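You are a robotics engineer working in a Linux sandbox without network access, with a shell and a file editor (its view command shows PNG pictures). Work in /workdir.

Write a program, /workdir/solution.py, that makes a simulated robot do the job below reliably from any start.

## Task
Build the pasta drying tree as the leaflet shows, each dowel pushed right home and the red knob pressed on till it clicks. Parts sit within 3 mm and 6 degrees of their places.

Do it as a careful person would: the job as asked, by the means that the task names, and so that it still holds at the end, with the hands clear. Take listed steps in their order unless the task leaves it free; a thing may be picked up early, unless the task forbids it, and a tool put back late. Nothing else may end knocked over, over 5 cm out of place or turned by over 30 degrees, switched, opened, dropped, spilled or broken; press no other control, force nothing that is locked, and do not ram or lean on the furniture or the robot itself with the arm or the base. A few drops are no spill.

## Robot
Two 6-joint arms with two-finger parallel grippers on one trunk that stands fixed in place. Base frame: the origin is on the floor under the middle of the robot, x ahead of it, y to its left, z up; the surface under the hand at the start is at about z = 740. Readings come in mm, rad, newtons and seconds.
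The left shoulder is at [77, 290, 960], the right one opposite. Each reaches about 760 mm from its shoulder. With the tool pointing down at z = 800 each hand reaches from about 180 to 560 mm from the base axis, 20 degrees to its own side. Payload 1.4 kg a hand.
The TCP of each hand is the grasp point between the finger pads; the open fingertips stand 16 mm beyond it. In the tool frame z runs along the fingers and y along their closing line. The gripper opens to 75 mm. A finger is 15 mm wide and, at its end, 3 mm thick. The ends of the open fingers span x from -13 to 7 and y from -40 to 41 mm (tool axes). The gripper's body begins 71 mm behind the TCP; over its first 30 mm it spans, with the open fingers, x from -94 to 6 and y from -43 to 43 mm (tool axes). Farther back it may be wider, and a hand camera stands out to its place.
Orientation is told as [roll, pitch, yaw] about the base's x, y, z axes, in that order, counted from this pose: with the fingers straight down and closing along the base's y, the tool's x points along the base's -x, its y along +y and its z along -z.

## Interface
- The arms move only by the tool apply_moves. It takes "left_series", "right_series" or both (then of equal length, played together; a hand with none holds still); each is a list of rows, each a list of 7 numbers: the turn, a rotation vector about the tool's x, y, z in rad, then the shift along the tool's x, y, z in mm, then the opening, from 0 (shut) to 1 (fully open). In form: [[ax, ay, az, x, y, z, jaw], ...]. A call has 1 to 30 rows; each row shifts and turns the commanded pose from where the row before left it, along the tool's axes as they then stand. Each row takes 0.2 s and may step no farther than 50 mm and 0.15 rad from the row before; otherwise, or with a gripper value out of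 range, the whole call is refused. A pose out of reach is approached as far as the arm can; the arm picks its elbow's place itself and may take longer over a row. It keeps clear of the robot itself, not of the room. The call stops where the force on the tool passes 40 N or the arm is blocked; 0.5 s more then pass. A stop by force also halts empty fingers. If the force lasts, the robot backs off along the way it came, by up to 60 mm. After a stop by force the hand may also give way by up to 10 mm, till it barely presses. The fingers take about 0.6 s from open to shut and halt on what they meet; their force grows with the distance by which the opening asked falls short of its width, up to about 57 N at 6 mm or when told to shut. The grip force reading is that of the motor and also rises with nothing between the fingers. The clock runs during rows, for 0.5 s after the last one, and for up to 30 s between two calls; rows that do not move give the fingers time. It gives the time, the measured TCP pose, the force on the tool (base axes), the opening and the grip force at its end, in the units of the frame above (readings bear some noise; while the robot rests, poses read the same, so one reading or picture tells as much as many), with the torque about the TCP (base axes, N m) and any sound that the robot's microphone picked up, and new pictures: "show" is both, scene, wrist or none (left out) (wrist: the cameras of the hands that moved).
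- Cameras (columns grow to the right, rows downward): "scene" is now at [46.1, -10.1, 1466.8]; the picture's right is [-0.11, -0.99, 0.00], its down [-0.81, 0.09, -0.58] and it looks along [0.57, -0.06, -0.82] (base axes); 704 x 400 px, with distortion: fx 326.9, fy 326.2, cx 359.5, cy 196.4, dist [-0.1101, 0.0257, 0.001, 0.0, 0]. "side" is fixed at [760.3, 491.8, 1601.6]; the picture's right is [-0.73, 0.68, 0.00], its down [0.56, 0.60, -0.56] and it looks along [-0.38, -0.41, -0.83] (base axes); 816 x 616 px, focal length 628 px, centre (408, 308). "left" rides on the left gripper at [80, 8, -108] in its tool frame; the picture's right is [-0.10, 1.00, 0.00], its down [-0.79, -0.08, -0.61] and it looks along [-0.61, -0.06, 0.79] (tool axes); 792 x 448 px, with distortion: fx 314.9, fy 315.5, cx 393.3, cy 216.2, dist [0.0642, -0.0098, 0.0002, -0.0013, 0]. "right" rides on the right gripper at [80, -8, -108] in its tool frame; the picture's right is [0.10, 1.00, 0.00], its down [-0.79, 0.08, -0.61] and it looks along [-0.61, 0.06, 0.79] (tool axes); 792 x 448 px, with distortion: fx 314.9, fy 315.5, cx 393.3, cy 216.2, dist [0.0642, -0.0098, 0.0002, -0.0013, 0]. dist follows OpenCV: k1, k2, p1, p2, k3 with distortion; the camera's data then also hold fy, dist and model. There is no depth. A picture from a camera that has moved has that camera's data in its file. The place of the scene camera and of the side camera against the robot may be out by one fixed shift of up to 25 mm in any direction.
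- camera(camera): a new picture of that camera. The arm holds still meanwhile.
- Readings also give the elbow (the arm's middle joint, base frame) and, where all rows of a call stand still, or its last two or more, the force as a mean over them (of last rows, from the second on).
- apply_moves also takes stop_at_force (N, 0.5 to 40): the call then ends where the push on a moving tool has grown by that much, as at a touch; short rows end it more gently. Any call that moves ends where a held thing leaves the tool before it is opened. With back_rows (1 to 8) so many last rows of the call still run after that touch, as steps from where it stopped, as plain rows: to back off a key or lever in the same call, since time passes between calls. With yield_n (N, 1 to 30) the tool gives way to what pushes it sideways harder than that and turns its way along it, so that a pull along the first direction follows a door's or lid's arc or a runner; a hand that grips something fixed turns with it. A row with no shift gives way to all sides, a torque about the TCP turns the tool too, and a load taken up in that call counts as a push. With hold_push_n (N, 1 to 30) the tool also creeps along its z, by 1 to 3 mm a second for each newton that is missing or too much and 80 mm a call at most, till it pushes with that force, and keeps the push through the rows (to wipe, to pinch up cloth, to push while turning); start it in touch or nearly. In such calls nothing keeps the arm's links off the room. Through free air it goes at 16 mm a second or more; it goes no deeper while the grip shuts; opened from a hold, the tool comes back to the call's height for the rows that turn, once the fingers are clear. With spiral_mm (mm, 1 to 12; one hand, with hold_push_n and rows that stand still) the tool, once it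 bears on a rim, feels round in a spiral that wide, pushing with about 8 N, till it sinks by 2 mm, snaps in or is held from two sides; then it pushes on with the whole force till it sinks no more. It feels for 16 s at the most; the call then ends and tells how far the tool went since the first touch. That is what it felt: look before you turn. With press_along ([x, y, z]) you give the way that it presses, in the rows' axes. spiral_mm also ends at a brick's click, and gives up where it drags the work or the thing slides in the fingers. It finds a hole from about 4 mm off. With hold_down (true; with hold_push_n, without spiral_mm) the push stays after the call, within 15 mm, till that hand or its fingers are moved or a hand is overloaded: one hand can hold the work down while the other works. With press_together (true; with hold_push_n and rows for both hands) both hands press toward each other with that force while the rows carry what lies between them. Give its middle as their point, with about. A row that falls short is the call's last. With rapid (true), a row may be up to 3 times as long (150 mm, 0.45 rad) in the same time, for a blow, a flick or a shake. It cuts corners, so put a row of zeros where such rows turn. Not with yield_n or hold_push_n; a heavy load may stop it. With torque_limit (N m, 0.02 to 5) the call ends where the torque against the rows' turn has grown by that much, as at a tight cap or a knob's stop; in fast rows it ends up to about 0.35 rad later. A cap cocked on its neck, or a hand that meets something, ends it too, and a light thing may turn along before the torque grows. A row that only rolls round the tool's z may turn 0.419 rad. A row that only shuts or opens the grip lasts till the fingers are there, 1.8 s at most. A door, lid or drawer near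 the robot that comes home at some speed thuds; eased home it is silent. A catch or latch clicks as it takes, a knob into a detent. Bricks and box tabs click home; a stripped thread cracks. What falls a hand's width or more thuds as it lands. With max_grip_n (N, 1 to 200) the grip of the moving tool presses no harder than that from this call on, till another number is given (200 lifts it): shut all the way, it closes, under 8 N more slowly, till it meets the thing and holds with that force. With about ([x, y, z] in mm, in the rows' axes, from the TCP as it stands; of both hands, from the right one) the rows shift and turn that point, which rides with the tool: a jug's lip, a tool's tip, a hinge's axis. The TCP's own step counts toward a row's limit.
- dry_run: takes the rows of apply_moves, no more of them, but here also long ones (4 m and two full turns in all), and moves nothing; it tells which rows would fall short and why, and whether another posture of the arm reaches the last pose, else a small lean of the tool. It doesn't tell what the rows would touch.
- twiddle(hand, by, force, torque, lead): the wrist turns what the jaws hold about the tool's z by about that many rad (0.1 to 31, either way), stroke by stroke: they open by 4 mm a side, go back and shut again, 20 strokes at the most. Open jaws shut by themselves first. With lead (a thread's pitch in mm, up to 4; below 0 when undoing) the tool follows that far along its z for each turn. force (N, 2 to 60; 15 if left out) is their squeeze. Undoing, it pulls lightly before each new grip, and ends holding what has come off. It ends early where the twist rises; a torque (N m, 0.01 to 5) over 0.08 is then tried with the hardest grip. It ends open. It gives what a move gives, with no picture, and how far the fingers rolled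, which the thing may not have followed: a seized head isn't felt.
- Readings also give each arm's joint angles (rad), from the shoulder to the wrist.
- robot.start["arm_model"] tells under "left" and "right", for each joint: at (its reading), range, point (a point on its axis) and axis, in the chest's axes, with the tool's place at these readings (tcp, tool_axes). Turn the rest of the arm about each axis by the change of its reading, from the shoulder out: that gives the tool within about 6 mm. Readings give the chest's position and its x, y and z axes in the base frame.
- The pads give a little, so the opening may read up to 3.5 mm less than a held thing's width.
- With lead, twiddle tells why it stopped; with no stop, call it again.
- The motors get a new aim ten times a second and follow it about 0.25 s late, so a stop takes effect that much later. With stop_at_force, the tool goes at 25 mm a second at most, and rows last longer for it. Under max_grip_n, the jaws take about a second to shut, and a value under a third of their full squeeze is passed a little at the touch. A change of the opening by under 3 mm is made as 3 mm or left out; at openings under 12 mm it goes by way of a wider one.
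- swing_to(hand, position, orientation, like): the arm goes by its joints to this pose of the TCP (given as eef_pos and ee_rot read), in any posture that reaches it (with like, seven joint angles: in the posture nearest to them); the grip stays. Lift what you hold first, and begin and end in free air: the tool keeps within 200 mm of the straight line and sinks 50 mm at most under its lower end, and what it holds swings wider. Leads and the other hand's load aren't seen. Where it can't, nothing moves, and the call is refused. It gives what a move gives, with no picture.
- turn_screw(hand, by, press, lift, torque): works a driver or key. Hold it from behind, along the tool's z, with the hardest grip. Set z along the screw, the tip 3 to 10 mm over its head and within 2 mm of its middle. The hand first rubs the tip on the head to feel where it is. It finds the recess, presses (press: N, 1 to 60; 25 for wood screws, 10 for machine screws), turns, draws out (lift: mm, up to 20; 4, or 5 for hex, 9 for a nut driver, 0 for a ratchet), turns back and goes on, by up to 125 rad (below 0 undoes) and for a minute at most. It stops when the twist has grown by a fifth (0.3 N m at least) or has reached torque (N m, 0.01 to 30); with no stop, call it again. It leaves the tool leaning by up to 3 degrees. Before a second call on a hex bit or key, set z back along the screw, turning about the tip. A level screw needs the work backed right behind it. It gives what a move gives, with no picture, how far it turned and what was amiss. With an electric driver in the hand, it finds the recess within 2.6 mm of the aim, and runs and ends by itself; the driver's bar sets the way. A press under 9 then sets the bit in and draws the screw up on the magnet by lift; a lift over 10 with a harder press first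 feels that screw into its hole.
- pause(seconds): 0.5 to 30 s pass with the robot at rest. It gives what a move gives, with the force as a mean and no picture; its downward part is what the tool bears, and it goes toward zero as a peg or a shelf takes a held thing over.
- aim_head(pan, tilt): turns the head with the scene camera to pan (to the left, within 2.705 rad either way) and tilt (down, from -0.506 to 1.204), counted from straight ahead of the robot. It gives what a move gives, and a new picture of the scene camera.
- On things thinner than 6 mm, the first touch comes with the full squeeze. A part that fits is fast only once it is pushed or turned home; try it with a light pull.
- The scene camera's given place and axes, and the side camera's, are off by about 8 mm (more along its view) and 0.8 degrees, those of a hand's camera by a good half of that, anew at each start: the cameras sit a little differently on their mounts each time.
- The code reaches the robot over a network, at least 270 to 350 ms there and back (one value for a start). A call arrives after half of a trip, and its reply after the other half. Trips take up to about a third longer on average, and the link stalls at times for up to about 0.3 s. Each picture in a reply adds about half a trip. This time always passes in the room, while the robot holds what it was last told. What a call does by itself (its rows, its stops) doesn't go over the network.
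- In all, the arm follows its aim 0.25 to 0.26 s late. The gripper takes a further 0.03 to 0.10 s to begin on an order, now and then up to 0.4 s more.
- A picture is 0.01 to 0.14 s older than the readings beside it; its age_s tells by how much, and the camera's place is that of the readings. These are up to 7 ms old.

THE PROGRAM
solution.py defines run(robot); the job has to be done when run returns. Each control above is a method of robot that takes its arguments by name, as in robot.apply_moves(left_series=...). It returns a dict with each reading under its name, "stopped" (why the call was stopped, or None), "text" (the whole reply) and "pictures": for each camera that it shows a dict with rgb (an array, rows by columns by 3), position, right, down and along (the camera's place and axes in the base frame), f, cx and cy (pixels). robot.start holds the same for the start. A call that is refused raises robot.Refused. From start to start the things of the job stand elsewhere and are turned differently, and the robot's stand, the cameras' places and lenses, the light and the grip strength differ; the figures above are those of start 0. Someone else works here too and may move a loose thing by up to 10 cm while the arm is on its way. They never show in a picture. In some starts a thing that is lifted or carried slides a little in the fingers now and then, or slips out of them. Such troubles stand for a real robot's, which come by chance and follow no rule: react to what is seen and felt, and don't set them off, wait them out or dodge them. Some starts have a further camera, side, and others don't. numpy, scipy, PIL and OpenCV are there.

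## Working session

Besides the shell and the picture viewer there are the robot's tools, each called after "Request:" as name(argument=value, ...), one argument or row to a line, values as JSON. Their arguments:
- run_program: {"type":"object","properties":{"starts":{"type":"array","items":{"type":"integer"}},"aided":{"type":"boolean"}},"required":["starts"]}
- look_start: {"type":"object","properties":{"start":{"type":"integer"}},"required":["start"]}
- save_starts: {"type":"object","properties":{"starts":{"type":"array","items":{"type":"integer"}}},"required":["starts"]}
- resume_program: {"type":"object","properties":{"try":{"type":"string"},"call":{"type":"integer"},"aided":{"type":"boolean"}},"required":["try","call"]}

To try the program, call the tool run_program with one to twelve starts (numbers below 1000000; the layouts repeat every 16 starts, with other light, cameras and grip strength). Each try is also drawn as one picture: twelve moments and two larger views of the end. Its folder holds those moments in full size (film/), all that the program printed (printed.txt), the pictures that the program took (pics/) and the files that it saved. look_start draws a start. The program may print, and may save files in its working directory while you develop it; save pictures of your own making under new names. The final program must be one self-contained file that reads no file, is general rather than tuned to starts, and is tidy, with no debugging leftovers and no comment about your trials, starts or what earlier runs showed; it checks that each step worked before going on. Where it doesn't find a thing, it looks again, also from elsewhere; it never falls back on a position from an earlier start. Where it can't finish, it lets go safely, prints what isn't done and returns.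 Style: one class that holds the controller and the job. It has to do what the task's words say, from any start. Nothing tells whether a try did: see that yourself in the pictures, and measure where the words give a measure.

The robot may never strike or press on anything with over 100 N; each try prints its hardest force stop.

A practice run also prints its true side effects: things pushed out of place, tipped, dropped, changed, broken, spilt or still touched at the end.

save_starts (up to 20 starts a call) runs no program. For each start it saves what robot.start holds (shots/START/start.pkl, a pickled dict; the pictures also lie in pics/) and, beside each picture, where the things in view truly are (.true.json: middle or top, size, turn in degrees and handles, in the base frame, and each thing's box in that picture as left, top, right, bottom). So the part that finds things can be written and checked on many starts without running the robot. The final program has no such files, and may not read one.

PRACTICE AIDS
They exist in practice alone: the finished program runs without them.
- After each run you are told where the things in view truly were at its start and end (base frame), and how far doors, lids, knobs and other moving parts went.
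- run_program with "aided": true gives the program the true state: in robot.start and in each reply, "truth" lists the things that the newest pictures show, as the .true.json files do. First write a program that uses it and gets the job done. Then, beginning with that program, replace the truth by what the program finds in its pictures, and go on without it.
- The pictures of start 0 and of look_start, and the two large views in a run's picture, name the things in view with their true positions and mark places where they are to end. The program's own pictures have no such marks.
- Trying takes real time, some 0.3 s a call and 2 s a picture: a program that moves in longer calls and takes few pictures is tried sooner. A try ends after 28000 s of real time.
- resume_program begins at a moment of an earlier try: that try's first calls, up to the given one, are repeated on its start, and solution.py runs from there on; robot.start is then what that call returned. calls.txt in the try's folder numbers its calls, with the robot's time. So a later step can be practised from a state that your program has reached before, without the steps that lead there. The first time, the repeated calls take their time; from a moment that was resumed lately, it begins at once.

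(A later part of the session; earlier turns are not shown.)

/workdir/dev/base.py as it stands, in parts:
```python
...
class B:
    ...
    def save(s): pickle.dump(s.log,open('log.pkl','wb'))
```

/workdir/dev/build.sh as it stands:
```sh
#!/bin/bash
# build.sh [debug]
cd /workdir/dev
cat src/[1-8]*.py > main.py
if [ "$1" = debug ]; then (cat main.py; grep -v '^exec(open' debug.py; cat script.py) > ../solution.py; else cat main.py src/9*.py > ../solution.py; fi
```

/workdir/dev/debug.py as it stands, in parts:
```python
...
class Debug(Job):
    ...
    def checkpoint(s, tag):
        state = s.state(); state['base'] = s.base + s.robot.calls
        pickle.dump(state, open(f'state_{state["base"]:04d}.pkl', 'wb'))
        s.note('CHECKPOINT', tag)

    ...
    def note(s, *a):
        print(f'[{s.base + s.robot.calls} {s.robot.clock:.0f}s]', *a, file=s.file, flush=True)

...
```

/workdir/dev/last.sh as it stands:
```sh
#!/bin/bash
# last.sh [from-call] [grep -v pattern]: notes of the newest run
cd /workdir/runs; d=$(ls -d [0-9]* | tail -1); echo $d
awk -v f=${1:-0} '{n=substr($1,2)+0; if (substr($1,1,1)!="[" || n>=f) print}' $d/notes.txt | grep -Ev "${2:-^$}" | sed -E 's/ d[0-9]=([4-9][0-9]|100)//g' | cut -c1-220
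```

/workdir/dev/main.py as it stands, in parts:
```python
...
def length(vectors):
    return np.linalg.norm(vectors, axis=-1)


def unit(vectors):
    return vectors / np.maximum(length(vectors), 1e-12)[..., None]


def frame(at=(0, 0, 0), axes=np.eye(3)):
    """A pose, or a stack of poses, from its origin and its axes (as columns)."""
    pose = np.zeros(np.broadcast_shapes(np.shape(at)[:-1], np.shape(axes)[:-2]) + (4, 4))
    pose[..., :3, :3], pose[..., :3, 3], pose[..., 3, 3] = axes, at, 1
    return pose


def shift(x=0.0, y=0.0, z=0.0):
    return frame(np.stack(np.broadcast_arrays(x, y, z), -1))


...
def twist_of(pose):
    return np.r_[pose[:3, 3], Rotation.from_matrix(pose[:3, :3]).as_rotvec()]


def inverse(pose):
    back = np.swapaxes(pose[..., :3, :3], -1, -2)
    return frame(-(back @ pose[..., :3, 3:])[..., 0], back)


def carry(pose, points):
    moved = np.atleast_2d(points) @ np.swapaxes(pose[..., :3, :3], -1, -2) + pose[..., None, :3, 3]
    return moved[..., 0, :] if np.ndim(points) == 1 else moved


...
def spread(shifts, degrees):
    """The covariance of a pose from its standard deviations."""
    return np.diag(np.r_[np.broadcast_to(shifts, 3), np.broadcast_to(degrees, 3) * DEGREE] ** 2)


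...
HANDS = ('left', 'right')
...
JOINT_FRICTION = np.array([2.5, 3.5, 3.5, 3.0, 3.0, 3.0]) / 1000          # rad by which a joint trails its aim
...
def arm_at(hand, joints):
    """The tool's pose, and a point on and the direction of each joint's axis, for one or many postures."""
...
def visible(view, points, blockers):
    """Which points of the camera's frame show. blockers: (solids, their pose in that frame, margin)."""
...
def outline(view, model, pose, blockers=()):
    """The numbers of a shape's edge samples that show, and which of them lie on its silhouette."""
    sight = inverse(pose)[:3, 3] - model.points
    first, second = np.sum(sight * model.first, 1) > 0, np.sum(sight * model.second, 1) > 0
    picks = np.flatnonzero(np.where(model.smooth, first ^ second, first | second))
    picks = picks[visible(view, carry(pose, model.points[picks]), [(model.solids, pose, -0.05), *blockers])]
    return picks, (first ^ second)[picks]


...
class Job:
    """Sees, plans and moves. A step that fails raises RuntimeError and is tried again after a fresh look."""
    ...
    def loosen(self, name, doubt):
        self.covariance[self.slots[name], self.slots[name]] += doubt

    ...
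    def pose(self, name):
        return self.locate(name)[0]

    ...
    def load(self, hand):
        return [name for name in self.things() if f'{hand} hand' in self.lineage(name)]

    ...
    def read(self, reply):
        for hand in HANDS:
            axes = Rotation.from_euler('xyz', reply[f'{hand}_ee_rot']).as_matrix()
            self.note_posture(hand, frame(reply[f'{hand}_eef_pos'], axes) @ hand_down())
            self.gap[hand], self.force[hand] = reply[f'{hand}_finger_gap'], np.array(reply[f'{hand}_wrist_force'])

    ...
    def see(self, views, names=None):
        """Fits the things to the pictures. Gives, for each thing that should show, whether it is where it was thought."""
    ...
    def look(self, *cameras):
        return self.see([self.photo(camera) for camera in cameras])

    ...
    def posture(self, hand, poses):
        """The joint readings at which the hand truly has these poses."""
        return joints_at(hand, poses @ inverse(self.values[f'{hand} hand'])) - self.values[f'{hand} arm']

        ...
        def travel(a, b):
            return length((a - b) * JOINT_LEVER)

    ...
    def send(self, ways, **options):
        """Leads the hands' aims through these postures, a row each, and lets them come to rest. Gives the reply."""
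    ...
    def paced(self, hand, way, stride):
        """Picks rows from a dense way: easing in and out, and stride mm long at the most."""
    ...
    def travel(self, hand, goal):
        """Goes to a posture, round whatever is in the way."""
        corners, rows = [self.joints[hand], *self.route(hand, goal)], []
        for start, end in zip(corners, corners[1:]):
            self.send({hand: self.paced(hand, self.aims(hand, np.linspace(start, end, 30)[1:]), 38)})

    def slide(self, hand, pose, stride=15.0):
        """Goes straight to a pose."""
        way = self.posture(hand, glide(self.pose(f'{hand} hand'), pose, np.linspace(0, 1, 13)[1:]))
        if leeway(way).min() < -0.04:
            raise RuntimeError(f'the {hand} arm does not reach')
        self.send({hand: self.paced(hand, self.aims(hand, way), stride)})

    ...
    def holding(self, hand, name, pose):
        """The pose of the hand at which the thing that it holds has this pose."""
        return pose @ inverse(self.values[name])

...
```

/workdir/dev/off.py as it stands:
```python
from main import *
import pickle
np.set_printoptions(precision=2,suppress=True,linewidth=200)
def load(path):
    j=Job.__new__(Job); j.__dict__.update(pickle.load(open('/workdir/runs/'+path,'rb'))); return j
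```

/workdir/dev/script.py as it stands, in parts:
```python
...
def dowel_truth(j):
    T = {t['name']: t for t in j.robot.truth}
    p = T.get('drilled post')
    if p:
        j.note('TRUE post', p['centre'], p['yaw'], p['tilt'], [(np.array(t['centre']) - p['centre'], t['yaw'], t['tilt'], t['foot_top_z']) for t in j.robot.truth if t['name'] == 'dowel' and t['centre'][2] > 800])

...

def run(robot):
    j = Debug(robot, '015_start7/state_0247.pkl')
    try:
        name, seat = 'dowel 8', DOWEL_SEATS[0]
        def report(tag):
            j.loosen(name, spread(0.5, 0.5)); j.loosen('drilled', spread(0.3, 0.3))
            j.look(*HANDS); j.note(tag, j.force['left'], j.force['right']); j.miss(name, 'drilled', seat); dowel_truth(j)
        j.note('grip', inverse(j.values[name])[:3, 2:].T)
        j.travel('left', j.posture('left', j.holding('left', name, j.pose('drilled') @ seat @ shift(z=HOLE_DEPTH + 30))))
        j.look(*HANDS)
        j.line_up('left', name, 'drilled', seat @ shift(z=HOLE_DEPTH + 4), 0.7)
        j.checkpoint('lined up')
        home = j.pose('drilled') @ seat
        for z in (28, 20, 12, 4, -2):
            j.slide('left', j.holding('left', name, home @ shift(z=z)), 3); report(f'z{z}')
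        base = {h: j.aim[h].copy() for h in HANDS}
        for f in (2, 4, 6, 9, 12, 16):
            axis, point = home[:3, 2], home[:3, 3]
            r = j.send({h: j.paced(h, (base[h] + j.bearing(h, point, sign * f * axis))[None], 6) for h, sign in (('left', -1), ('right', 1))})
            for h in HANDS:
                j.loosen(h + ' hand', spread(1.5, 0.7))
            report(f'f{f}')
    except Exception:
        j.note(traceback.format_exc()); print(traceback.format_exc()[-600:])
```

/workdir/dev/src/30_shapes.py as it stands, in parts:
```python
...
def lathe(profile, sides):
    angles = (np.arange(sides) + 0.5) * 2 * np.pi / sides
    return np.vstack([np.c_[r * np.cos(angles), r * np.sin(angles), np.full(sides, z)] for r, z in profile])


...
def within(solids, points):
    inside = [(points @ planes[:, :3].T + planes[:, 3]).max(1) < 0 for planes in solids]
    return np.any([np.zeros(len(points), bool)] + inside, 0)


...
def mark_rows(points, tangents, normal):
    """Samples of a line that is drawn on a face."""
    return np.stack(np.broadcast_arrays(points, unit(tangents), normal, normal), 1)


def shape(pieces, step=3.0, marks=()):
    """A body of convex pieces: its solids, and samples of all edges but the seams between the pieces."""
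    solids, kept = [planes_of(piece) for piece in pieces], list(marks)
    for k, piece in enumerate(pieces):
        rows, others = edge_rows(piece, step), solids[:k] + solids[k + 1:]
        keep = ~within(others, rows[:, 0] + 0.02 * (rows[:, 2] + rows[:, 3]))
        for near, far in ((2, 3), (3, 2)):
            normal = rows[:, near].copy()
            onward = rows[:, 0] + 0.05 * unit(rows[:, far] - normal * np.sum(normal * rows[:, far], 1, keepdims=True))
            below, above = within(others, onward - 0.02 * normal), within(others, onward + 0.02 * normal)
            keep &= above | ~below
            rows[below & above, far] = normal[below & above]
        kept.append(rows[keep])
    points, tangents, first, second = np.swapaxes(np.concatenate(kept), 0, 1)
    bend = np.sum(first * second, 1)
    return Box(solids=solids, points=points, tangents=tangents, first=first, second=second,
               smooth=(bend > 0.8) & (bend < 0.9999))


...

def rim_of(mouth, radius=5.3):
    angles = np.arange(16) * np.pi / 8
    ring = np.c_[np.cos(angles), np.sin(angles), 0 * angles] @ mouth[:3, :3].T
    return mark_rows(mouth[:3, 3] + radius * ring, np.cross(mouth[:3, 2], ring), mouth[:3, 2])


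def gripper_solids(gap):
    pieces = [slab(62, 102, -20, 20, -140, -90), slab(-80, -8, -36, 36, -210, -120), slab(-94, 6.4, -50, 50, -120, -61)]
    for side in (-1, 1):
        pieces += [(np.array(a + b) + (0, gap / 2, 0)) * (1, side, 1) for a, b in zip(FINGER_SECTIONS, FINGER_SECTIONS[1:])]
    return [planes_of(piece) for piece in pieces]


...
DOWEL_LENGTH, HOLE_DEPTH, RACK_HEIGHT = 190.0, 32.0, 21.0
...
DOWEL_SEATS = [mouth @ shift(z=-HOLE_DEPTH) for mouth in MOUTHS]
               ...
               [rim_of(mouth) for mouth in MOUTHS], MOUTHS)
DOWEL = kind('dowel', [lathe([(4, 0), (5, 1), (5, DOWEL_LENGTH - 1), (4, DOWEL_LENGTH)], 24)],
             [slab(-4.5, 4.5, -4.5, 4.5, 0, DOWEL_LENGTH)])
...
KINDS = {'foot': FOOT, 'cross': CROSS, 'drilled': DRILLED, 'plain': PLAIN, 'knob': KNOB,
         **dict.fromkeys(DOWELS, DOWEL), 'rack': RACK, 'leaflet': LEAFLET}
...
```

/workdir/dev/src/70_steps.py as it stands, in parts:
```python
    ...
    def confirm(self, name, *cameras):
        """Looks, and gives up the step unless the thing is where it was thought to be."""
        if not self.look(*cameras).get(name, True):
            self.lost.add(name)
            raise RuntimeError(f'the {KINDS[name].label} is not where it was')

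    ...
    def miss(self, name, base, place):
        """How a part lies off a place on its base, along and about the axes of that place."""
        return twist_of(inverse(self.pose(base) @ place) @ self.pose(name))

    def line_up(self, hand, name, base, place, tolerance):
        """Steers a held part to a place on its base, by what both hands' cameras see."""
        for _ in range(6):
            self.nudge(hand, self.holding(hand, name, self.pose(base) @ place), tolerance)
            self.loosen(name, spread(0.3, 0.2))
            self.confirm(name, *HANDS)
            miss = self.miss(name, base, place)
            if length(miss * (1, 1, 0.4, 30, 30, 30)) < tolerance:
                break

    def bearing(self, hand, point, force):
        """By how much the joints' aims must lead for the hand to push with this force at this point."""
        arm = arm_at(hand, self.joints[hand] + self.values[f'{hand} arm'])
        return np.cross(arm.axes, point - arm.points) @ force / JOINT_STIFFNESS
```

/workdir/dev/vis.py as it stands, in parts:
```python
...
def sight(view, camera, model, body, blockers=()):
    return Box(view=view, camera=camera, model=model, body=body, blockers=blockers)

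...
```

```bash
cd /workdir/dev; python3 - <<'E'
s=open('script.py').read()
head=s[:s.index('def run(robot)')]
open('script.py','w').write(head+'''
def run(robot):
    j = Debug(robot, '017_start7/state_0270.pkl')
    try:
        name, seat = 'dowel 8', DOWEL_SEATS[0]
        j.slide('left', j.holding('left', name, j.pose('drilled') @ seat @ shift(z=HOLE_DEPTH + 50)))
        q0 = j.joints['left'].copy(); log = []
        def step(a, tag=''):
            r = j.send({'left': (q0 + np.array(a) / 1000)[None]})
            log.append((tag, r['clock'], j.aim['left'] - q0, j.joints['left'] - q0, r['left_joint angles'], r['left_eef_pos'], r['left_ee_rot']))
        for a in [0, 2, 4, 6, 8, 10, 12, 12, 12, 10, 8, 6, 4, 2, 0, -2, -4, -4, -4, 10, 10, 10, -10, -10, -10, 0, 0]:
            step(a * np.array([1, 1, -1, 1, 1, 1]))
        for k in range(2):
            r = j.robot.pause(seconds=4); j.read(r); log.append(('pause', r['clock'], j.aim['left'] - q0, j.joints['left'] - q0, r['left_joint angles'], r['left_eef_pos'], r['left_ee_rot']))
        random = np.random.default_rng(0)
        for k in range(40):
            step(random.normal(0, 6, 6), 'r')
        pickle.dump(log, open('log.pkl', 'wb'))
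        j.note(j.trim['left'] * 1000, q0, log[0])
        for e in log[:29]:
            j.note(e[0], e[1], (e[2] * 1000).round(0)[0], (e[3] * 1000).round(1))
    except Exception:
        j.note(traceback.format_exc()); print(traceback.format_exc()[-600:])
''')
E
./build.sh debug
```

```text
(no output)
```

Request:
resume_program(
  try="017_start7",
  call=270,
)

```text
start 7: the program ran to its end; ended at 555 s after 70 calls; force stops 0; side effects: dt head is still touched; dt arm4 is still touched; picture: runs/018_start7/film.png
truly, at the start (base frame, mm): pegged foot bar middle [445.0, 172.0, 768.0], turned -161.0 degrees; cross bar middle [511.0, -222.0, 755.0], turned -117.0 degrees; plain post middle [289.0, 24.0, 800.0], turned -126.0 degrees; drilled post middle [236.0, -247.0, 828.0], turned -137.0 degrees; dowel middle [233.0, 371.0, 761.0], turned -94.0 degrees; dowel middle [272.0, 368.0, 761.0], turned -94.0 degrees; dowel middle [312.0, 366.0, 761.0], turned -94.0 degrees; dowel middle [352.0, 363.0, 761.0], turned -94.0 degrees; dowel middle [392.0, 360.0, 761.0], turned -94.0 degrees; dowel middle [432.0, 358.0, 761.0], turned -94.0 degrees; dowel middle [472.0, 355.0, 761.0], turned -94.0 degrees; dowel middle [512.0, 353.0, 761.0], turned -94.0 degrees; top knob middle [360.0, -371.0, 758.0], turned 38.0 degrees; dowel rest middle [372.0, 362.0, 751.0], turned -94.0 degrees
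truly, at the end (base frame, mm): pegged foot bar middle [407.0, -18.0, 768.0], turned -137.0 degrees; cross bar middle [407.0, -18.0, 755.0], turned 43.0 degrees; plain post middle [408.0, -18.0, 831.0], turned -135.0 degrees; drilled post middle [408.0, -18.0, 954.0], turned -133.0 degrees; dowel middle [233.0, 371.0, 761.0], turned -94.0 degrees; dowel middle [272.0, 368.0, 761.0], turned -94.0 degrees; dowel middle [312.0, 366.0, 761.0], turned -94.0 degrees; dowel middle [352.0, 363.0, 761.0], turned -94.0 degrees; dowel middle [293.0, 95.0, 913.0], turned 137.0 degrees; dowel middle [432.0, 358.0, 761.0], turned -94.0 degrees; dowel middle [472.0, 355.0, 761.0], turned -94.0 degrees; dowel middle [512.0, 353.0, 761.0], turned -94.0 degrees; top knob middle [360.0, -371.0, 758.0], turned 38.0 degrees; dowel rest middle [372.0, 362.0, 751.0], turned -94.0 degrees; leaflet middle [726.0, 240.0, 873.0], turned -82.0 degrees
```

```bash
cd /workdir/dev; ./last.sh 240 | cut -d']' -f2-
```

```text
018_start7
 [-1.4   0.79 -8.5   5.52  3.39 -0.94] [-0.69 -0.42  2.52  0.38  0.04  0.1 ] ('', 458.9, array([0., 0., 0., 0., 0., 0.]), array([-0.,  0., -0.,  0., -0., -0.]), [0.686, -0.417, 0.0, 2.524, 0.38, 1.532, -0.098],
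  458.9 0.0 [-1.   0.8 -0.8  0.7 -3.9 -2.3]
  460.2 2.0 [-1.   0.9 -0.5  0.2 -3.9 -2.3]
  461.4 4.0 [-0.6  0.6 -0.3  0.4 -3.7 -2. ]
  462.7 6.0 [-0.6  0.8  0.  -0.1 -3.7 -2. ]
  464.0 8.0 [-0.6  0.1  0.4  0.2 -3.6 -2. ]
  465.3 10.0 [ 9.5  4.1 -0.3  2.9  9.1  8. ]
  466.6 12.0 [12.2  6.2 -0.3  2.9 10.5 10.4]
  467.9 12.0 [12.5  6.6 -0.5  2.8 10.7 10.6]
  469.1 12.0 [12.5  6.6 -0.5  2.8 10.7 10.6]
  470.4 10.0 [12.5  6.6 -0.5  2.8 10.7 10.6]
  471.8 8.0 [12.5  6.4 -0.9  3.3 10.7 10.6]
  473.1 6.0 [11.1  6.3 -0.8  3.3  9.9  9.5]
  474.4 4.0 [5.7 5.4 0.8 0.9 3.8 9. ]
  475.7 2.0 [5.7 5.4 0.8 0.9 3.8 9. ]
  477.0 0.0 [-1.4  0.2  3.5 -1.6 -0.2 -2.5]
  478.3 -2.0 [-1.7 -0.1  3.7 -1.5 -0.4 -2.8]
  479.5 -4.0 [-2.5 -1.4  7.7 -4.2 -0.9 -3.4]
  480.8 -4.0 [-2.5 -1.4  7.7 -4.2 -0.9 -3.4]
  482.1 -4.0 [-2.5 -1.4  7.7 -4.2 -0.9 -3.4]
  483.6 10.0 [7.9 6.2 3.1 0.  4.  4.6]
  485.0 10.0 [7.9 6.2 3.1 0.  4.  4.6]
  486.3 10.0 [8.2 6.5 2.5 0.3 4.2 4.8]
  487.6 -10.0 [-8.7 -8.7 11.4 -8.1 -5.4 -4.1]
  488.8 -10.0 [-9.1 -8.4 11.2 -8.3 -5.6 -4.4]
  490.1 -10.0 [-9.1 -8.4 11.2 -8.3 -5.6 -4.4]
  491.4 0.0 [-5.4 -5.4 10.  -8.9 -5.3 -3.8]
  492.7 0.0 [-5.4 -5.4 10.  -8.9 -5.3 -3.8]
 pause 497.6 0.0 [-5.  -5.7 10.1 -8.8 -5.  -3.5]
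 pause 502.5 0.0 [-4.6 -5.4  9.9 -8.9 -4.8 -3.2]
```

```bash
cd /workdir/dev; cat > t.py <<'E'
import pickle,numpy as np,cv2
L=pickle.load(open('/workdir/runs/018_start7/log.pkl','rb'))
A=np.array([e[2] for e in L])*1000;Q=np.array([e[3] for e in L])*1000
im=np.full((700,1200,3),255,np.uint8)
for k in range(6):
    ox,oy=200+400*(k%3),175+350*(k//3)
    cv2.line(im,(ox-190,oy),(ox+190,oy),(0,0,0));cv2.line(im,(ox,oy-170),(ox,oy+170),(0,0,0))
    for t in range(-20,21,5): cv2.line(im,(ox+8*t,oy-3),(ox+8*t,oy+3),(0,0,0));cv2.line(im,(ox-3,oy+8*t),(ox+3,oy+8*t),(0,0,0))
    for i in range(1,len(L)):
        x=A[i,k]-Q[i-1,k];y=A[i,k]-Q[i,k]
        cv2.circle(im,(int(ox+8*x),int(oy-8*y)),3,(255,0,0) if L[i][0]=='r' else (0,0,255),-1)
cv2.imwrite('/tmp/m.png',im)
E
python3 t.py
```

```text
(no output)
```

View /tmp/m.png

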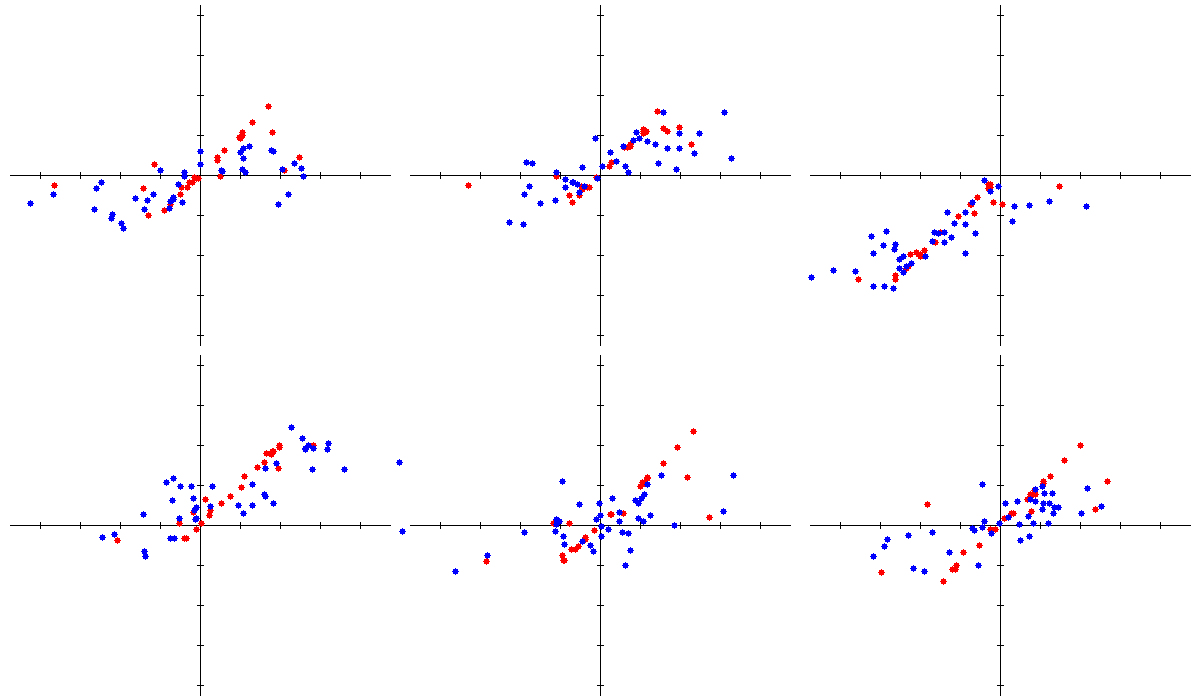

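```bash
cd /workdir/dev; cat > t.py <<'E'
from off import *
np.set_printoptions(precision=1,suppress=True,linewidth=200)
L=pickle.load(open('/workdir/runs/018_start7/log.pkl','rb'))
A=np.array([e[2] for e in L])*1000;Q=np.array([e[3] for e in L])*1000
J=np.array([e[4] for e in L])[:,[0,1,3,4,5,6]]*1000; J=(J-J[0])*(-1,1,1,1,1,-1)+Q[0]
print(L[3][4:]); print('joint readings vs pose-derived', np.std(J-Q,0), np.std(J+Q,0))
q0=np.array([-0.69,-0.42,2.52,0.38,0.04,0.1]); T0=arm_at('left',q0).tool
def cart(q): return twist_of(inverse(T0)@arm_at('left',q0+q/1000).tool)*(1,1,1,1e3,1e3,1e3)
for i in list(range(0,12))+list(range(29,45)):
    print(A[i],Q[i],'| err',cart(A[i])-cart(Q[i]))
E
python3 t.py
```

```text
([0.686, -0.417, 0.0, 2.524, 0.38, 1.532, -0.098], [264.4, 130.2, 910.3], [0.037, -0.654, -0.808])
joint readings vs pose-derived [ 1.   0.8  0.9  0.9 11.4  1.2] [12.8  9.3 10.1 10.5  1.3  9.9]
[0. 0. 0. 0. 0. 0.] [-1.   0.8 -0.8  0.7 -3.9 -2.3] | err [-0.  -0.3 -0.   3.2 -1.1  1.6]
[ 2.  2. -2.  2.  2.  2.] [-1.   0.9 -0.5  0.2 -3.9 -2.3] | err [-0.1  0.  -0.1  4.2  0.8  1.9]
[ 4.  4. -4.  4.  4.  4.] [-0.6  0.6 -0.3  0.4 -3.7 -2. ] | err [-0.2  0.2  0.   5.1  2.6  2.2]
[ 6.  6. -6.  6.  6.  6.] [-0.6  0.8  0.  -0.1 -3.7 -2. ] | err [-0.2  0.5 -0.   6.1  4.5  2.6]
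[ 8.  8. -8.  8.  8.  8.] [-0.6  0.1  0.4  0.2 -3.6 -2. ] | err [-0.4  0.8  0.1  7.1  6.3  2.9]
[ 10.  10. -10.  10.  10.  10.] [ 9.5  4.1 -0.3  2.9  9.1  8. ] | err [-1.5  0.2 -0.3  0.9  3.2  1.4]
[ 12.  12. -12.  12.  12.  12.] [12.2  6.2 -0.3  2.9 10.5 10.4] | err [-2.  -0.  -0.6  1.9  3.   1.6]
[ 12.  12. -12.  12.  12.  12.] [12.5  6.6 -0.5  2.8 10.7 10.6] | err [-1.9 -0.1 -0.7  1.9  3.   1.6]
[ 12.  12. -12.  12.  12.  12.] [12.5  6.6 -0.5  2.8 10.7 10.6] | err [-1.9 -0.1 -0.7  1.9  3.   1.6]
[ 10.  10. -10.  10.  10.  10.] [12.5  6.6 -0.5  2.8 10.7 10.6] | err [-1.9 -0.4 -0.7  0.9  1.2  1.3]
[ 8.  8. -8.  8.  8.  8.] [12.5  6.4 -0.9  3.3 10.7 10.6] | err [-1.8 -0.7 -0.6 -0.  -0.7  1. ]
[ 6.  6. -6.  6.  6.  6.] [11.1  6.3 -0.8  3.3  9.9  9.5] | err [-1.8 -0.7 -0.7 -1.  -2.5  0.7]
[ 0.8 -0.8  3.8  0.6 -3.2  2.2] [-2.5 -6.2 11.6 -7.1 -6.6  0.3] | err [-0.6  0.4 -0.3  1.9  5.1 -0.9]
[ 7.8  5.7 -4.2 -7.6 -3.7  0.2] [ 7.2  3.   5.5 -9.8 -2.8  0.1] | err [-3.3  0.7 -0.7 -1.9 -4.7 -0.1]
[-14.   -1.3  -7.5  -4.4  -3.3  -1.9] [-10.4  -0.7   1.2  -5.8  -4.   -2.3] | err [-3.7 -0.7 -1.   2.2 -8.   3.5]
[ 2.5  6.3 -0.8  8.2 -4.   2.1] [ 2.6  2.4 -0.1  1.2 -5.2 -0.8] | err [ 2.1 -0.3  0.2  2.3 10.   2.6]
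[ 5.4  0.6 -4.5 -5.5 -2.7  1.3] [ 5.   2.1  0.2 -1.6 -4.3 -1.6] | err [ -3.3   0.3  -0.6   0.3 -10.1   2.9]
[-6.1 -1.3 -1.   3.2  1.3  2.1] [-0.7 -0.3  1.1  0.8 -2.5  3.6] | err [-0.7 -2.1 -0.4  7.1 -1.1  2.8]
[-3.9 -0.8  4.7  9.  -7.6  9.1] [-1.1 -5.3  8.5  1.8 -8.   5.1] | err [ 0.8 -0.7  0.1  3.   7.7  5.9]
[ 8.1  4.7  1.6 -1.9  8.7 11.8] [ 5.1 -0.5  8.8 -0.3  2.5 10.3] | err [-2.6  0.1  0.2  4.  -4.1 -0.7]
[10.8  7.9  2.1 -7.2 -0.   3.9] [10.6  4.6  6.9 -3.9 -2.6  7.4] | err [-2.3 -0.3  0.2  1.9 -5.  -3.5]
[-7.7  2.4  2.6  4.2 -7.1 -4. ] [-5.3  1.4  8.8  0.4 -5.7 -2.7] | err [-1.7 -0.3 -0.6 -0.1 -1.4  0.6]
[-2.6 -7.  10.4 -3.   2.  -1.6] [-3.2 -8.5 16.3 -6.1 -4.2 -2.4] | err [-1.7 -0.7 -0.5  5.6 -1.8  0.4]
[  9.5   7.9   3.8 -13.2   0.3   4.1] [  8.7   5.9  14.4 -14.5  -2.8   0.2] | err [-4.1  0.3 -0.8  1.8 -7.5  3.6]
[ 6.  -3.7 10.9 -7.9 -4.   5.6] [  7.3   2.4  14.3 -13.   -1.4   2.9] | err [-1.5  0.3 -1.6 -2.3 -4.2  3.9]
[ 0.3 12.   1.1 -3.8 -2.3 -6.5] [ 4.6 11.3 10.4 -6.4  1.1 -0.8] | err [-3.4 -0.5 -0.9 -1.3 -5.7 -2.1]
[-7.7  3.8  3.5  7.8 -4.5 10.1] [-6.8  7.4 12.  -1.8 -3.7  5.5] | err [-2.2  0.3 -1.8 -0.5 -2.5  5.4]
[-1.7  9.4 -2.6 -4.4  1.5  6.2] [-4.5  7.8  6.2 -5.2 -1.8  3.5] | err [-3.4  0.6 -0.6  0.9 -6.5  0.8]
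```

```bash
cd /workdir/dev; python3 - <<'E'
s=open('src/70_steps.py').read()
old=s[s.index("    def line_up("):s.index("    def bearing(")]
s=s.replace(old,'''    def line_up(self, hand, name, base, place, tolerance):
        """Steers a held part to a place on its base, by what both hands' cameras see.

        Every try has the same run-up, so that the joints' friction repeats itself and can be trimmed away.
        """
        ends = self.posture(hand, self.holding(hand, name, self.pose(base) @ place @ shift(z=(0, 10))))
        run_up = np.copysign(np.maximum(np.abs(ends[1] - ends[0]), 0.016), ends[1] - ends[0])
        for _ in range(7):
            goal = self.posture(hand, self.holding(hand, name, self.pose(base) @ place))
            start = goal + self.trim[hand] - JOINT_FRICTION * np.sign(run_up) + run_up
            self.send({hand: np.vstack([self.paced(hand, start[None], 15), start - np.outer(np.linspace(0, 1, 5), run_up)])})
            self.trim[hand] = self.trim[hand] + 0.8 * np.clip(goal - self.joints[hand], -0.03, 0.03)
            self.loosen(name, spread(0.2, 0.1))
            self.confirm(name, *HANDS)
            if length(self.miss(name, base, place) * (1, 1, 0.3, 20, 20, 20)) < tolerance:
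                break

    def advance(self, hand, way):
        """Shifts a hand's aim along a vector at an even pace, so that what the joints bear stays the same."""
        shares = np.linspace(0, 1, int(length(way) / 3) + 2)
        postures = self.posture(hand, frame(np.outer(shares, way)) @ self.pose(f'{hand} hand'))
        self.send({hand: self.aim[hand] + postures[1:] - postures[0]})

''')
open('src/70_steps.py','w').write(s)
s=open('script.py').read()
head=s[:s.index('def run(robot)')]
open('script.py','w').write(head+'''
def run(robot):
    j = Debug(robot, '015_start7/state_0247.pkl')
    try:
        name, seat = 'dowel 8', DOWEL_SEATS[0]
        def report(tag):
            j.loosen(name, spread(0.5, 0.5)); j.loosen('drilled', spread(0.3, 0.3))
            j.look(*HANDS); j.note(tag, j.force['left'], j.force['right']); j.miss(name, 'drilled', seat); dowel_truth(j)
        j.travel('left', j.posture('left', j.holding('left', name, j.pose('drilled') @ seat @ shift(z=HOLE_DEPTH + 25))))
        j.look(*HANDS)
        j.line_up('left', name, 'drilled', seat @ shift(z=HOLE_DEPTH + 3), 0.4)
        j.checkpoint('lined up')
        home = j.pose('drilled') @ seat
        axis, point = home[:3, 2], home[:3, 3]
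        for z in (7, 8, 8, 8, 6):
            j.advance('left', -z * axis); report(f'by {z}')
        j.checkpoint('in')
        base = {h: j.aim[h].copy() for h in HANDS}
        for f in (2, 4, 7, 10, 14, 18, 23):
            r = j.send({h: j.paced(h, (base[h] + j.bearing(h, point, sign * f * axis))[None], 6) for h, sign in (('left', -1), ('right', 1))})
            for h in HANDS:
                j.loosen(h + ' hand', spread(1.5, 0.7))
            report(f'f{f}')
    except Exception:
        j.note(traceback.format_exc()); print(traceback.format_exc()[-600:])
''')
E
./build.sh debug
```

```text
(no output)
```

Request:
resume_program(
  try="015_start7",
  call=247,
  aided=true,
)

```text
start 7: the program ran to its end; ended at 488 s after 43 calls; force stops 0; side effects: dt head is still touched; dt arm4 is still touched; picture: runs/019_start7/film.png
truly, at the start (base frame, mm): pegged foot bar middle [445.0, 172.0, 768.0], turned -161.0 degrees; cross bar middle [511.0, -222.0, 755.0], turned -117.0 degrees; plain post middle [289.0, 24.0, 800.0], turned -126.0 degrees; drilled post middle [236.0, -247.0, 828.0], turned -137.0 degrees; dowel middle [233.0, 371.0, 761.0], turned -94.0 degrees; dowel middle [272.0, 368.0, 761.0], turned -94.0 degrees; dowel middle [312.0, 366.0, 761.0], turned -94.0 degrees; dowel middle [352.0, 363.0, 761.0], turned -94.0 degrees; dowel middle [392.0, 360.0, 761.0], turned -94.0 degrees; dowel middle [432.0, 358.0, 761.0], turned -94.0 degrees; dowel middle [472.0, 355.0, 761.0], turned -94.0 degrees; dowel middle [512.0, 353.0, 761.0], turned -94.0 degrees; top knob middle [360.0, -371.0, 758.0], turned 38.0 degrees; dowel rest middle [372.0, 362.0, 751.0], turned -94.0 degrees
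truly, at the end (base frame, mm): pegged foot bar middle [411.0, -22.0, 768.0], turned -135.0 degrees; cross bar middle [411.0, -22.0, 755.0], turned 44.0 degrees; plain post middle [411.0, -21.0, 831.0], turned -134.0 degrees; drilled post middle [410.0, -19.0, 954.0], turned -134.0 degrees; dowel middle [233.0, 371.0, 761.0], turned -94.0 degrees; dowel middle [272.0, 368.0, 761.0], turned -94.0 degrees; dowel middle [312.0, 366.0, 761.0], turned -94.0 degrees; dowel middle [352.0, 363.0, 761.0], turned -94.0 degrees; dowel middle [334.0, 54.0, 901.0], turned 136.0 degrees; dowel middle [432.0, 358.0, 761.0], turned -94.0 degrees; dowel middle [472.0, 355.0, 761.0], turned -94.0 degrees; dowel middle [512.0, 353.0, 761.0], turned -94.0 degrees; top knob middle [360.0, -371.0, 758.0], turned 38.0 degrees; dowel rest middle [372.0, 362.0, 751.0], turned -94.0 degrees; leaflet middle [726.0, 240.0, 873.0], turned -82.0 degrees
Traceback (most recent call last):
  File "solution.py", line 1360, in run
    r = j.send({h: j.paced(h, (base[h] + j.bearing(h, point, sign * f * axis))[None], 6) for h, sign in (('left', -1), ('right', 1))})
  File "solution.py", line 984, in send
    raise RuntimeError(f'a move was stopped: {reply["stopped"]}')
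RuntimeError: a move was stopped: stopped in row 9 (left hand): the arm was blocked; the commanded pose is now the measured one
```

```bash
cd /workdir/dev; ./last.sh 240 'see lr.*[0-9] $' | cut -d']' -f2- | sed 's/array//;s/TRUE post//'
```

```text
019_start7
 miss dowel 8 [-2.69  0.03  2.51] [-0.06  0.27  0.28]
 miss dowel 8 [ 0.07 -0.02  0.01] [-0.09 -0.06  0.21]
 CHECKPOINT lined up
 by 7 [-2.9  3.4  0.8] [-0.2 -1.2  0.7]
 miss dowel 8 [-0.98 -0.18 31.89] [-0.26  0.22  0.32]
  [408.0, -19.0, 954.0] -134.0 0 [(([-82.,  80., -46.]), 136.0, 0, [903.0, 914.0])]
 see lr cross=94 d8=24 drilled=72 foot=95 knob=92 plain=74 MISSED dowel 8
 by 8 [-3.3  3.4  1.7] [ 0.  -0.6  1.3]
 miss dowel 8 [-8.41 -0.11 31.43] [-0.32  1.93  0.37]
  [409.0, -19.0, 954.0] -134.0 0 [(([-82.,  79., -48.]), 136.0, 1, [899.0, 913.0])]
 see lr cross=95 d8=28 drilled=69 foot=97 knob=95 plain=52 MISSED dowel 8
 by 8 [-1.1  0.4 -1. ] [-2.2 -1.1 -1.6]
 miss dowel 8 [-14.39   0.35  25.61] [-0.57  2.76  0.32]
  [409.0, -19.0, 954.0] -133.0 0 [(([-77.,  75., -51.]), 136.0, 4, [892.0, 915.0])]
 see lr cross=78 d8=28 drilled=70 foot=90 knob=94 plain=62 MISSED dowel 8
 by 8 [-3.9  3.2  0.3] [-1.1 -1.7  0.4]
 miss dowel 8 [-18.07   0.4   24.15] [-0.61  3.67  0.19]
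  [410.0, -20.0, 954.0] -134.0 0 [(([-77.,  74., -52.]), 136.0, 5, [889.0, 915.0])]
 see lr cross=60 d8=19 drilled=73 foot=95 knob=90 plain=85 MISSED dowel 8
 by 6 [-3.6  3.4  0.4] [ 0.  -0.4  1.5]
 miss dowel 8 [-23.48   0.44  23.71] [-0.68  4.8   0.15]
  [411.0, -21.0, 954.0] -134.0 0 [(([-77.,  74., -54.]), 136.0, 6, [885.0, 915.0])]
 CHECKPOINT in
 see lr cross=57 d8=17 drilled=71 foot=96 knob=89 plain=90 MISSED dowel 8
 f2 [-3.7  4.8  0.1] [ 2.5 -2.   0.5]
 miss dowel 8 [-24.15   0.62  23.71] [-0.5   4.93 -0.04]
  [411.0, -21.0, 954.0] -134.0 0 [(([-77.,  73., -54.]), 136.0, 6, [885.0, 915.0])]
 see lr cross=57 d8=18 drilled=70 foot=95 knob=86 plain=94 MISSED dowel 8
 f4 [-7.2  7.  -0.3] [ 3.3 -4.6  0.8]
 miss dowel 8 [-24.54   0.62  23.47] [-0.55  4.83 -0.12]
  [412.0, -22.0, 954.0] -134.0 0 [(([-77.,  74., -55.]), 136.0, 7, [884.0, 915.0])]
 see lr cross=57 d8=14 drilled=72 foot=94 knob=91 plain=94 MISSED dowel 8
 f7 [-8.6  6.5 -0.1] [ 5.8 -5.5  0.5]
 miss dowel 8 [-24.69   0.61  23.49] [-0.52  4.87 -0.18]
  [412.0, -22.0, 954.0] -134.0 0 [(([-77.,  74., -55.]), 136.0, 6, [884.0, 915.0])]
 see lr cross=54 d8=15 drilled=71 foot=95 knob=85 plain=91 MISSED dowel 8
 f10 [-9.2  9.3  0.4] [ 6.2 -7.3  0.3]
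 miss dowel 8 [-24.76   0.71  23.37] [-0.66  4.88 -0.33]
  [412.0, -22.0, 954.0] -134.0 0 [(([-77.,  74., -55.]), 136.0, 6, [884.0, 915.0])]
 see lr cross=54 d8=17 drilled=73 foot=90 knob=91 plain=86 MISSED dowel 8
 f14 [-10.9  11.9   0.9] [ 9.4 -9.8  0.5]
 miss dowel 8 [-24.87   0.78  23.  ] [-0.74  4.88 -0.48]
  [412.0, -21.0, 954.0] -134.0 0 [(([-76.,  73., -55.]), 136.0, 7, [883.0, 915.0])]
 see lr cross=54 d8=18 drilled=75 foot=88 knob=91 plain=90 MISSED dowel 8
 f18 [-13.6  13.8  -0.7] [ 11.8 -12.2   0.3]
 miss dowel 8 [-25.02   0.83  22.98] [-0.75  4.99 -0.55]
  [411.0, -21.0, 954.0] -133.0 1 [(([-75.,  73., -55.]), 136.0, 7, [883.0, 915.0])]
 TEXT ["left joints allow a turn about the tool's z of: [2.094, -2.269]", "right joints allow a turn about the tool's z of: [2.094, -1.92]", 'stops so far: 1', 'stopped in row 9 (left hand): the arm was blocked
 Traceback (most recent call last):
  File "solution.py", line 1360, in run
 + j.bearing(h, point, sign * f * axis))[None], 6) for h, sign in (('left', -1), ('right', 1))})
  File "solution.py", line 984, in send
}')
RuntimeError: a move was stopped: stopped in row 9 (left hand): the arm was blocked; the commanded pose is now the measured one
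```

```bash
cd /workdir/runs/019_start7; grep -n CHECK notes.txt; ls pics | grep png | tr '\n' ' '; python3 - <<'E'
from PIL import Image
import glob
fs=sorted(glob.glob('pics/*_right.png'))[2:6]
W=Image.new('RGB',(1440,480))
for k,f in enumerate(fs):
    W.paste(Image.open(f).convert('RGB').rotate(180).crop((325,270,385,350)).resize((360,480),Image.LANCZOS).point(lambda v:min(255,int(v*2.2))),(360*k,0))
W.save('/tmp/m.jpg',quality=92);print(fs)
E
```

```text
6:[256 439s] CHECKPOINT lined up
27:[271 457s] CHECKPOINT in
290_left.png 292_left.png 293_right.png 295_left.png 296_right.png 298_left.png 299_right.png 301_left.png 302_right.png 304_left.png 306_right.png 308_left.png 309_right.png 311_left.png 312_right.png 314_left.png 315_right.png 317_left.png 318_right.png 320_left.png 321_right.png 323_left.png 324_right.png 327_left.png 328_right.png 330_left.png 331_right.png 333_left.png 334_right.png ['pics/299_right.png', 'pics/302_right.png', 'pics/306_right.png', 'pics/309_right.png']
```

View /tmp/m.jpg

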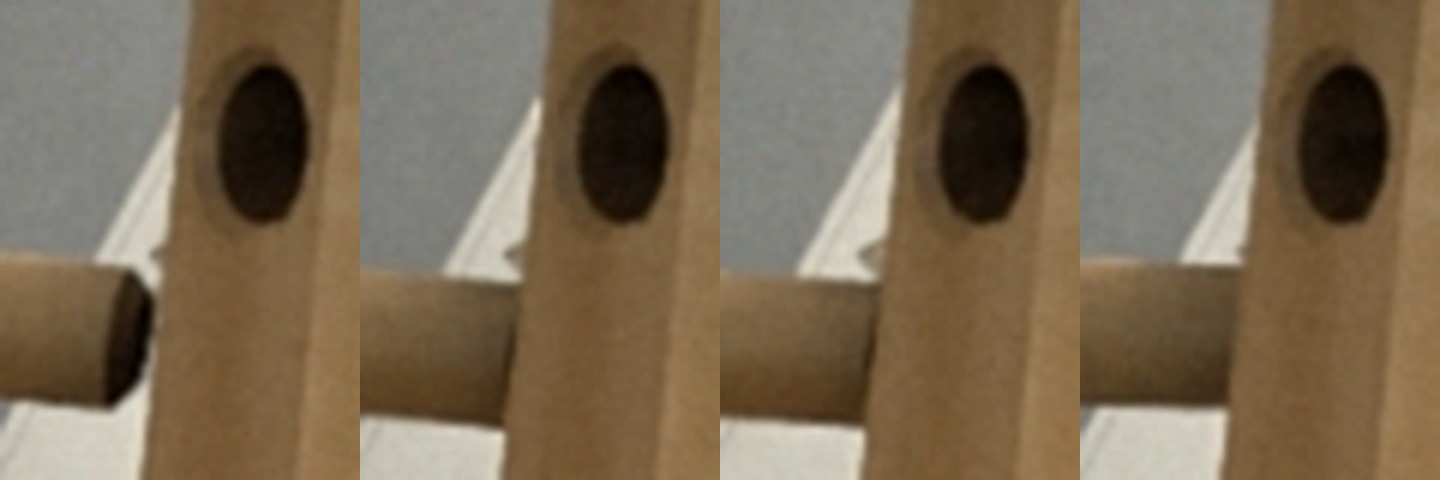

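```bash
cd /workdir/dev; python3 - <<'E'
s=open('src/30_shapes.py').read()
s=s.replace("lathe([(4, 0), (5, 1), (5, DOWEL_LENGTH - 1), (4, DOWEL_LENGTH)], 24)","lathe([(3.5, 0), (5, 1.5), (5, DOWEL_LENGTH - 1.5), (3.5, DOWEL_LENGTH)], 24)")
old=s[s.index("def rim_of("):s.index("def gripper_solids")]
s=s.replace(old,'''def rim_of(mouth):
    """The dark rim of a countersunk hole."""
    angles = np.arange(16) * np.pi / 8
    ring = np.c_[np.cos(angles), np.sin(angles), 0 * angles] @ mouth[:3, :3].T
    return mark_rows(carry(mouth, -Z) + 5.3 * ring, np.cross(mouth[:3, 2], ring), mouth[:3, 2])


''')
open('src/30_shapes.py','w').write(s)
s=open('src/40_pictures.py').read()
old=s[s.index("    picks = np.flatnonzero(np.where(model.smooth"):s.index("    return picks, (first ^ second)")]
s=s.replace(old,'''    picks = np.flatnonzero(np.where(model.smooth, first ^ second, first | second))
    points = model.points[picks] + model.sunk[picks, None] * unit(sight[picks])
    picks = picks[visible(view, carry(pose, points), [(model.solids, pose, -0.05), *blockers])]
''')
open('src/40_pictures.py','w').write(s)
s=open('src/30_shapes.py').read()
s=s.replace("smooth=(bend > 0.8) & (bend < 0.9999))","smooth=(bend > 0.8) & (bend < 0.9999), sunk=1.7 * within(solids, points + 0.1 * unit(first + second)))")
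open('src/30_shapes.py','w').write(s)

s=open('script.py').read()
head=s[:s.index('def run(robot)')]
open('script.py','w').write(head+'''
def run(robot):
    j = Debug(robot, '019_start7/state_0256.pkl')
    try:
        name, seat = 'dowel 8', DOWEL_SEATS[0]
        j.loosen(name, spread(1, 0.5)); j.loosen('drilled', spread(1, 0.5)); j.look(*HANDS)
        for dx, dy in [(0, 0), (0.7, 0), (1.4, 0), (2.1, 0), (-0.7, 0), (0.7, 0.8), (0.7, -0.8), (0.7, 1.6), (0.7, -1.6), (0.7, 0)]:
            place = seat @ shift(dx, dy, HOLE_DEPTH + 3)
            j.line_up('left', name, 'drilled', place, 0.4)
            axis = (j.pose('drilled') @ seat)[:3, 2]
            j.advance('left', -8 * axis)
            m0 = Job.miss(j, name, 'drilled', seat)
            j.loosen(name, spread(0.5, 0.5)); j.loosen('drilled', spread(0.3, 0.3)); j.look(*HANDS)
            j.note('RESULT', dx, dy, m0[:3], Job.miss(j, name, 'drilled', seat)[:3], j.force['left'])
            j.advance('left', 16 * axis)
            j.loosen(name, spread(0.5, 0.5)); j.loosen('drilled', spread(0.3, 0.3)); j.look(*HANDS)
    except Exception:
        j.note(traceback.format_exc()); print(traceback.format_exc()[-600:])
''')
E
./build.sh debug; python3 -c "
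from main import *
print([(k,int((KINDS[k].fine.sunk>0).sum())) for k in ('foot','cross','drilled','plain','knob','dowel 1')])"
```

```text
[('foot', 0), ('cross', 0), ('drilled', 128), ('plain', 0), ('knob', 0), ('dowel 1', 0)]
```

Request:
resume_program(
  try="019_start7",
  call=256,
)

```text
start 7: the program ran to its end; ended at 701 s after 197 calls; force stops 0; side effects: dt head is still touched; dt arm4 is still touched; picture: runs/020_start7/film.png
truly, at the start (base frame, mm): pegged foot bar middle [445.0, 172.0, 768.0], turned -161.0 degrees; cross bar middle [511.0, -222.0, 755.0], turned -117.0 degrees; plain post middle [289.0, 24.0, 800.0], turned -126.0 degrees; drilled post middle [236.0, -247.0, 828.0], turned -137.0 degrees; dowel middle [233.0, 371.0, 761.0], turned -94.0 degrees; dowel middle [272.0, 368.0, 761.0], turned -94.0 degrees; dowel middle [312.0, 366.0, 761.0], turned -94.0 degrees; dowel middle [352.0, 363.0, 761.0], turned -94.0 degrees; dowel middle [392.0, 360.0, 761.0], turned -94.0 degrees; dowel middle [432.0, 358.0, 761.0], turned -94.0 degrees; dowel middle [472.0, 355.0, 761.0], turned -94.0 degrees; dowel middle [512.0, 353.0, 761.0], turned -94.0 degrees; top knob middle [360.0, -371.0, 758.0], turned 38.0 degrees; dowel rest middle [372.0, 362.0, 751.0], turned -94.0 degrees
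truly, at the end (base frame, mm): pegged foot bar middle [408.0, -19.0, 768.0], turned -136.0 degrees; cross bar middle [408.0, -19.0, 755.0], turned 43.0 degrees; plain post middle [408.0, -19.0, 831.0], turned -134.0 degrees; drilled post middle [409.0, -18.0, 954.0], turned -133.0 degrees; dowel middle [233.0, 371.0, 761.0], turned -94.0 degrees; dowel middle [272.0, 368.0, 761.0], turned -94.0 degrees; dowel middle [312.0, 366.0, 761.0], turned -94.0 degrees; dowel middle [352.0, 363.0, 761.0], turned -94.0 degrees; dowel middle [320.0, 65.0, 912.0], turned 137.0 degrees; dowel middle [432.0, 358.0, 761.0], turned -94.0 degrees; dowel middle [472.0, 355.0, 761.0], turned -94.0 degrees; dowel middle [512.0, 353.0, 761.0], turned -94.0 degrees; top knob middle [360.0, -371.0, 758.0], turned 38.0 degrees; dowel rest middle [372.0, 362.0, 751.0], turned -94.0 degrees; leaflet middle [726.0, 240.0, 873.0], turned -82.0 degrees
```

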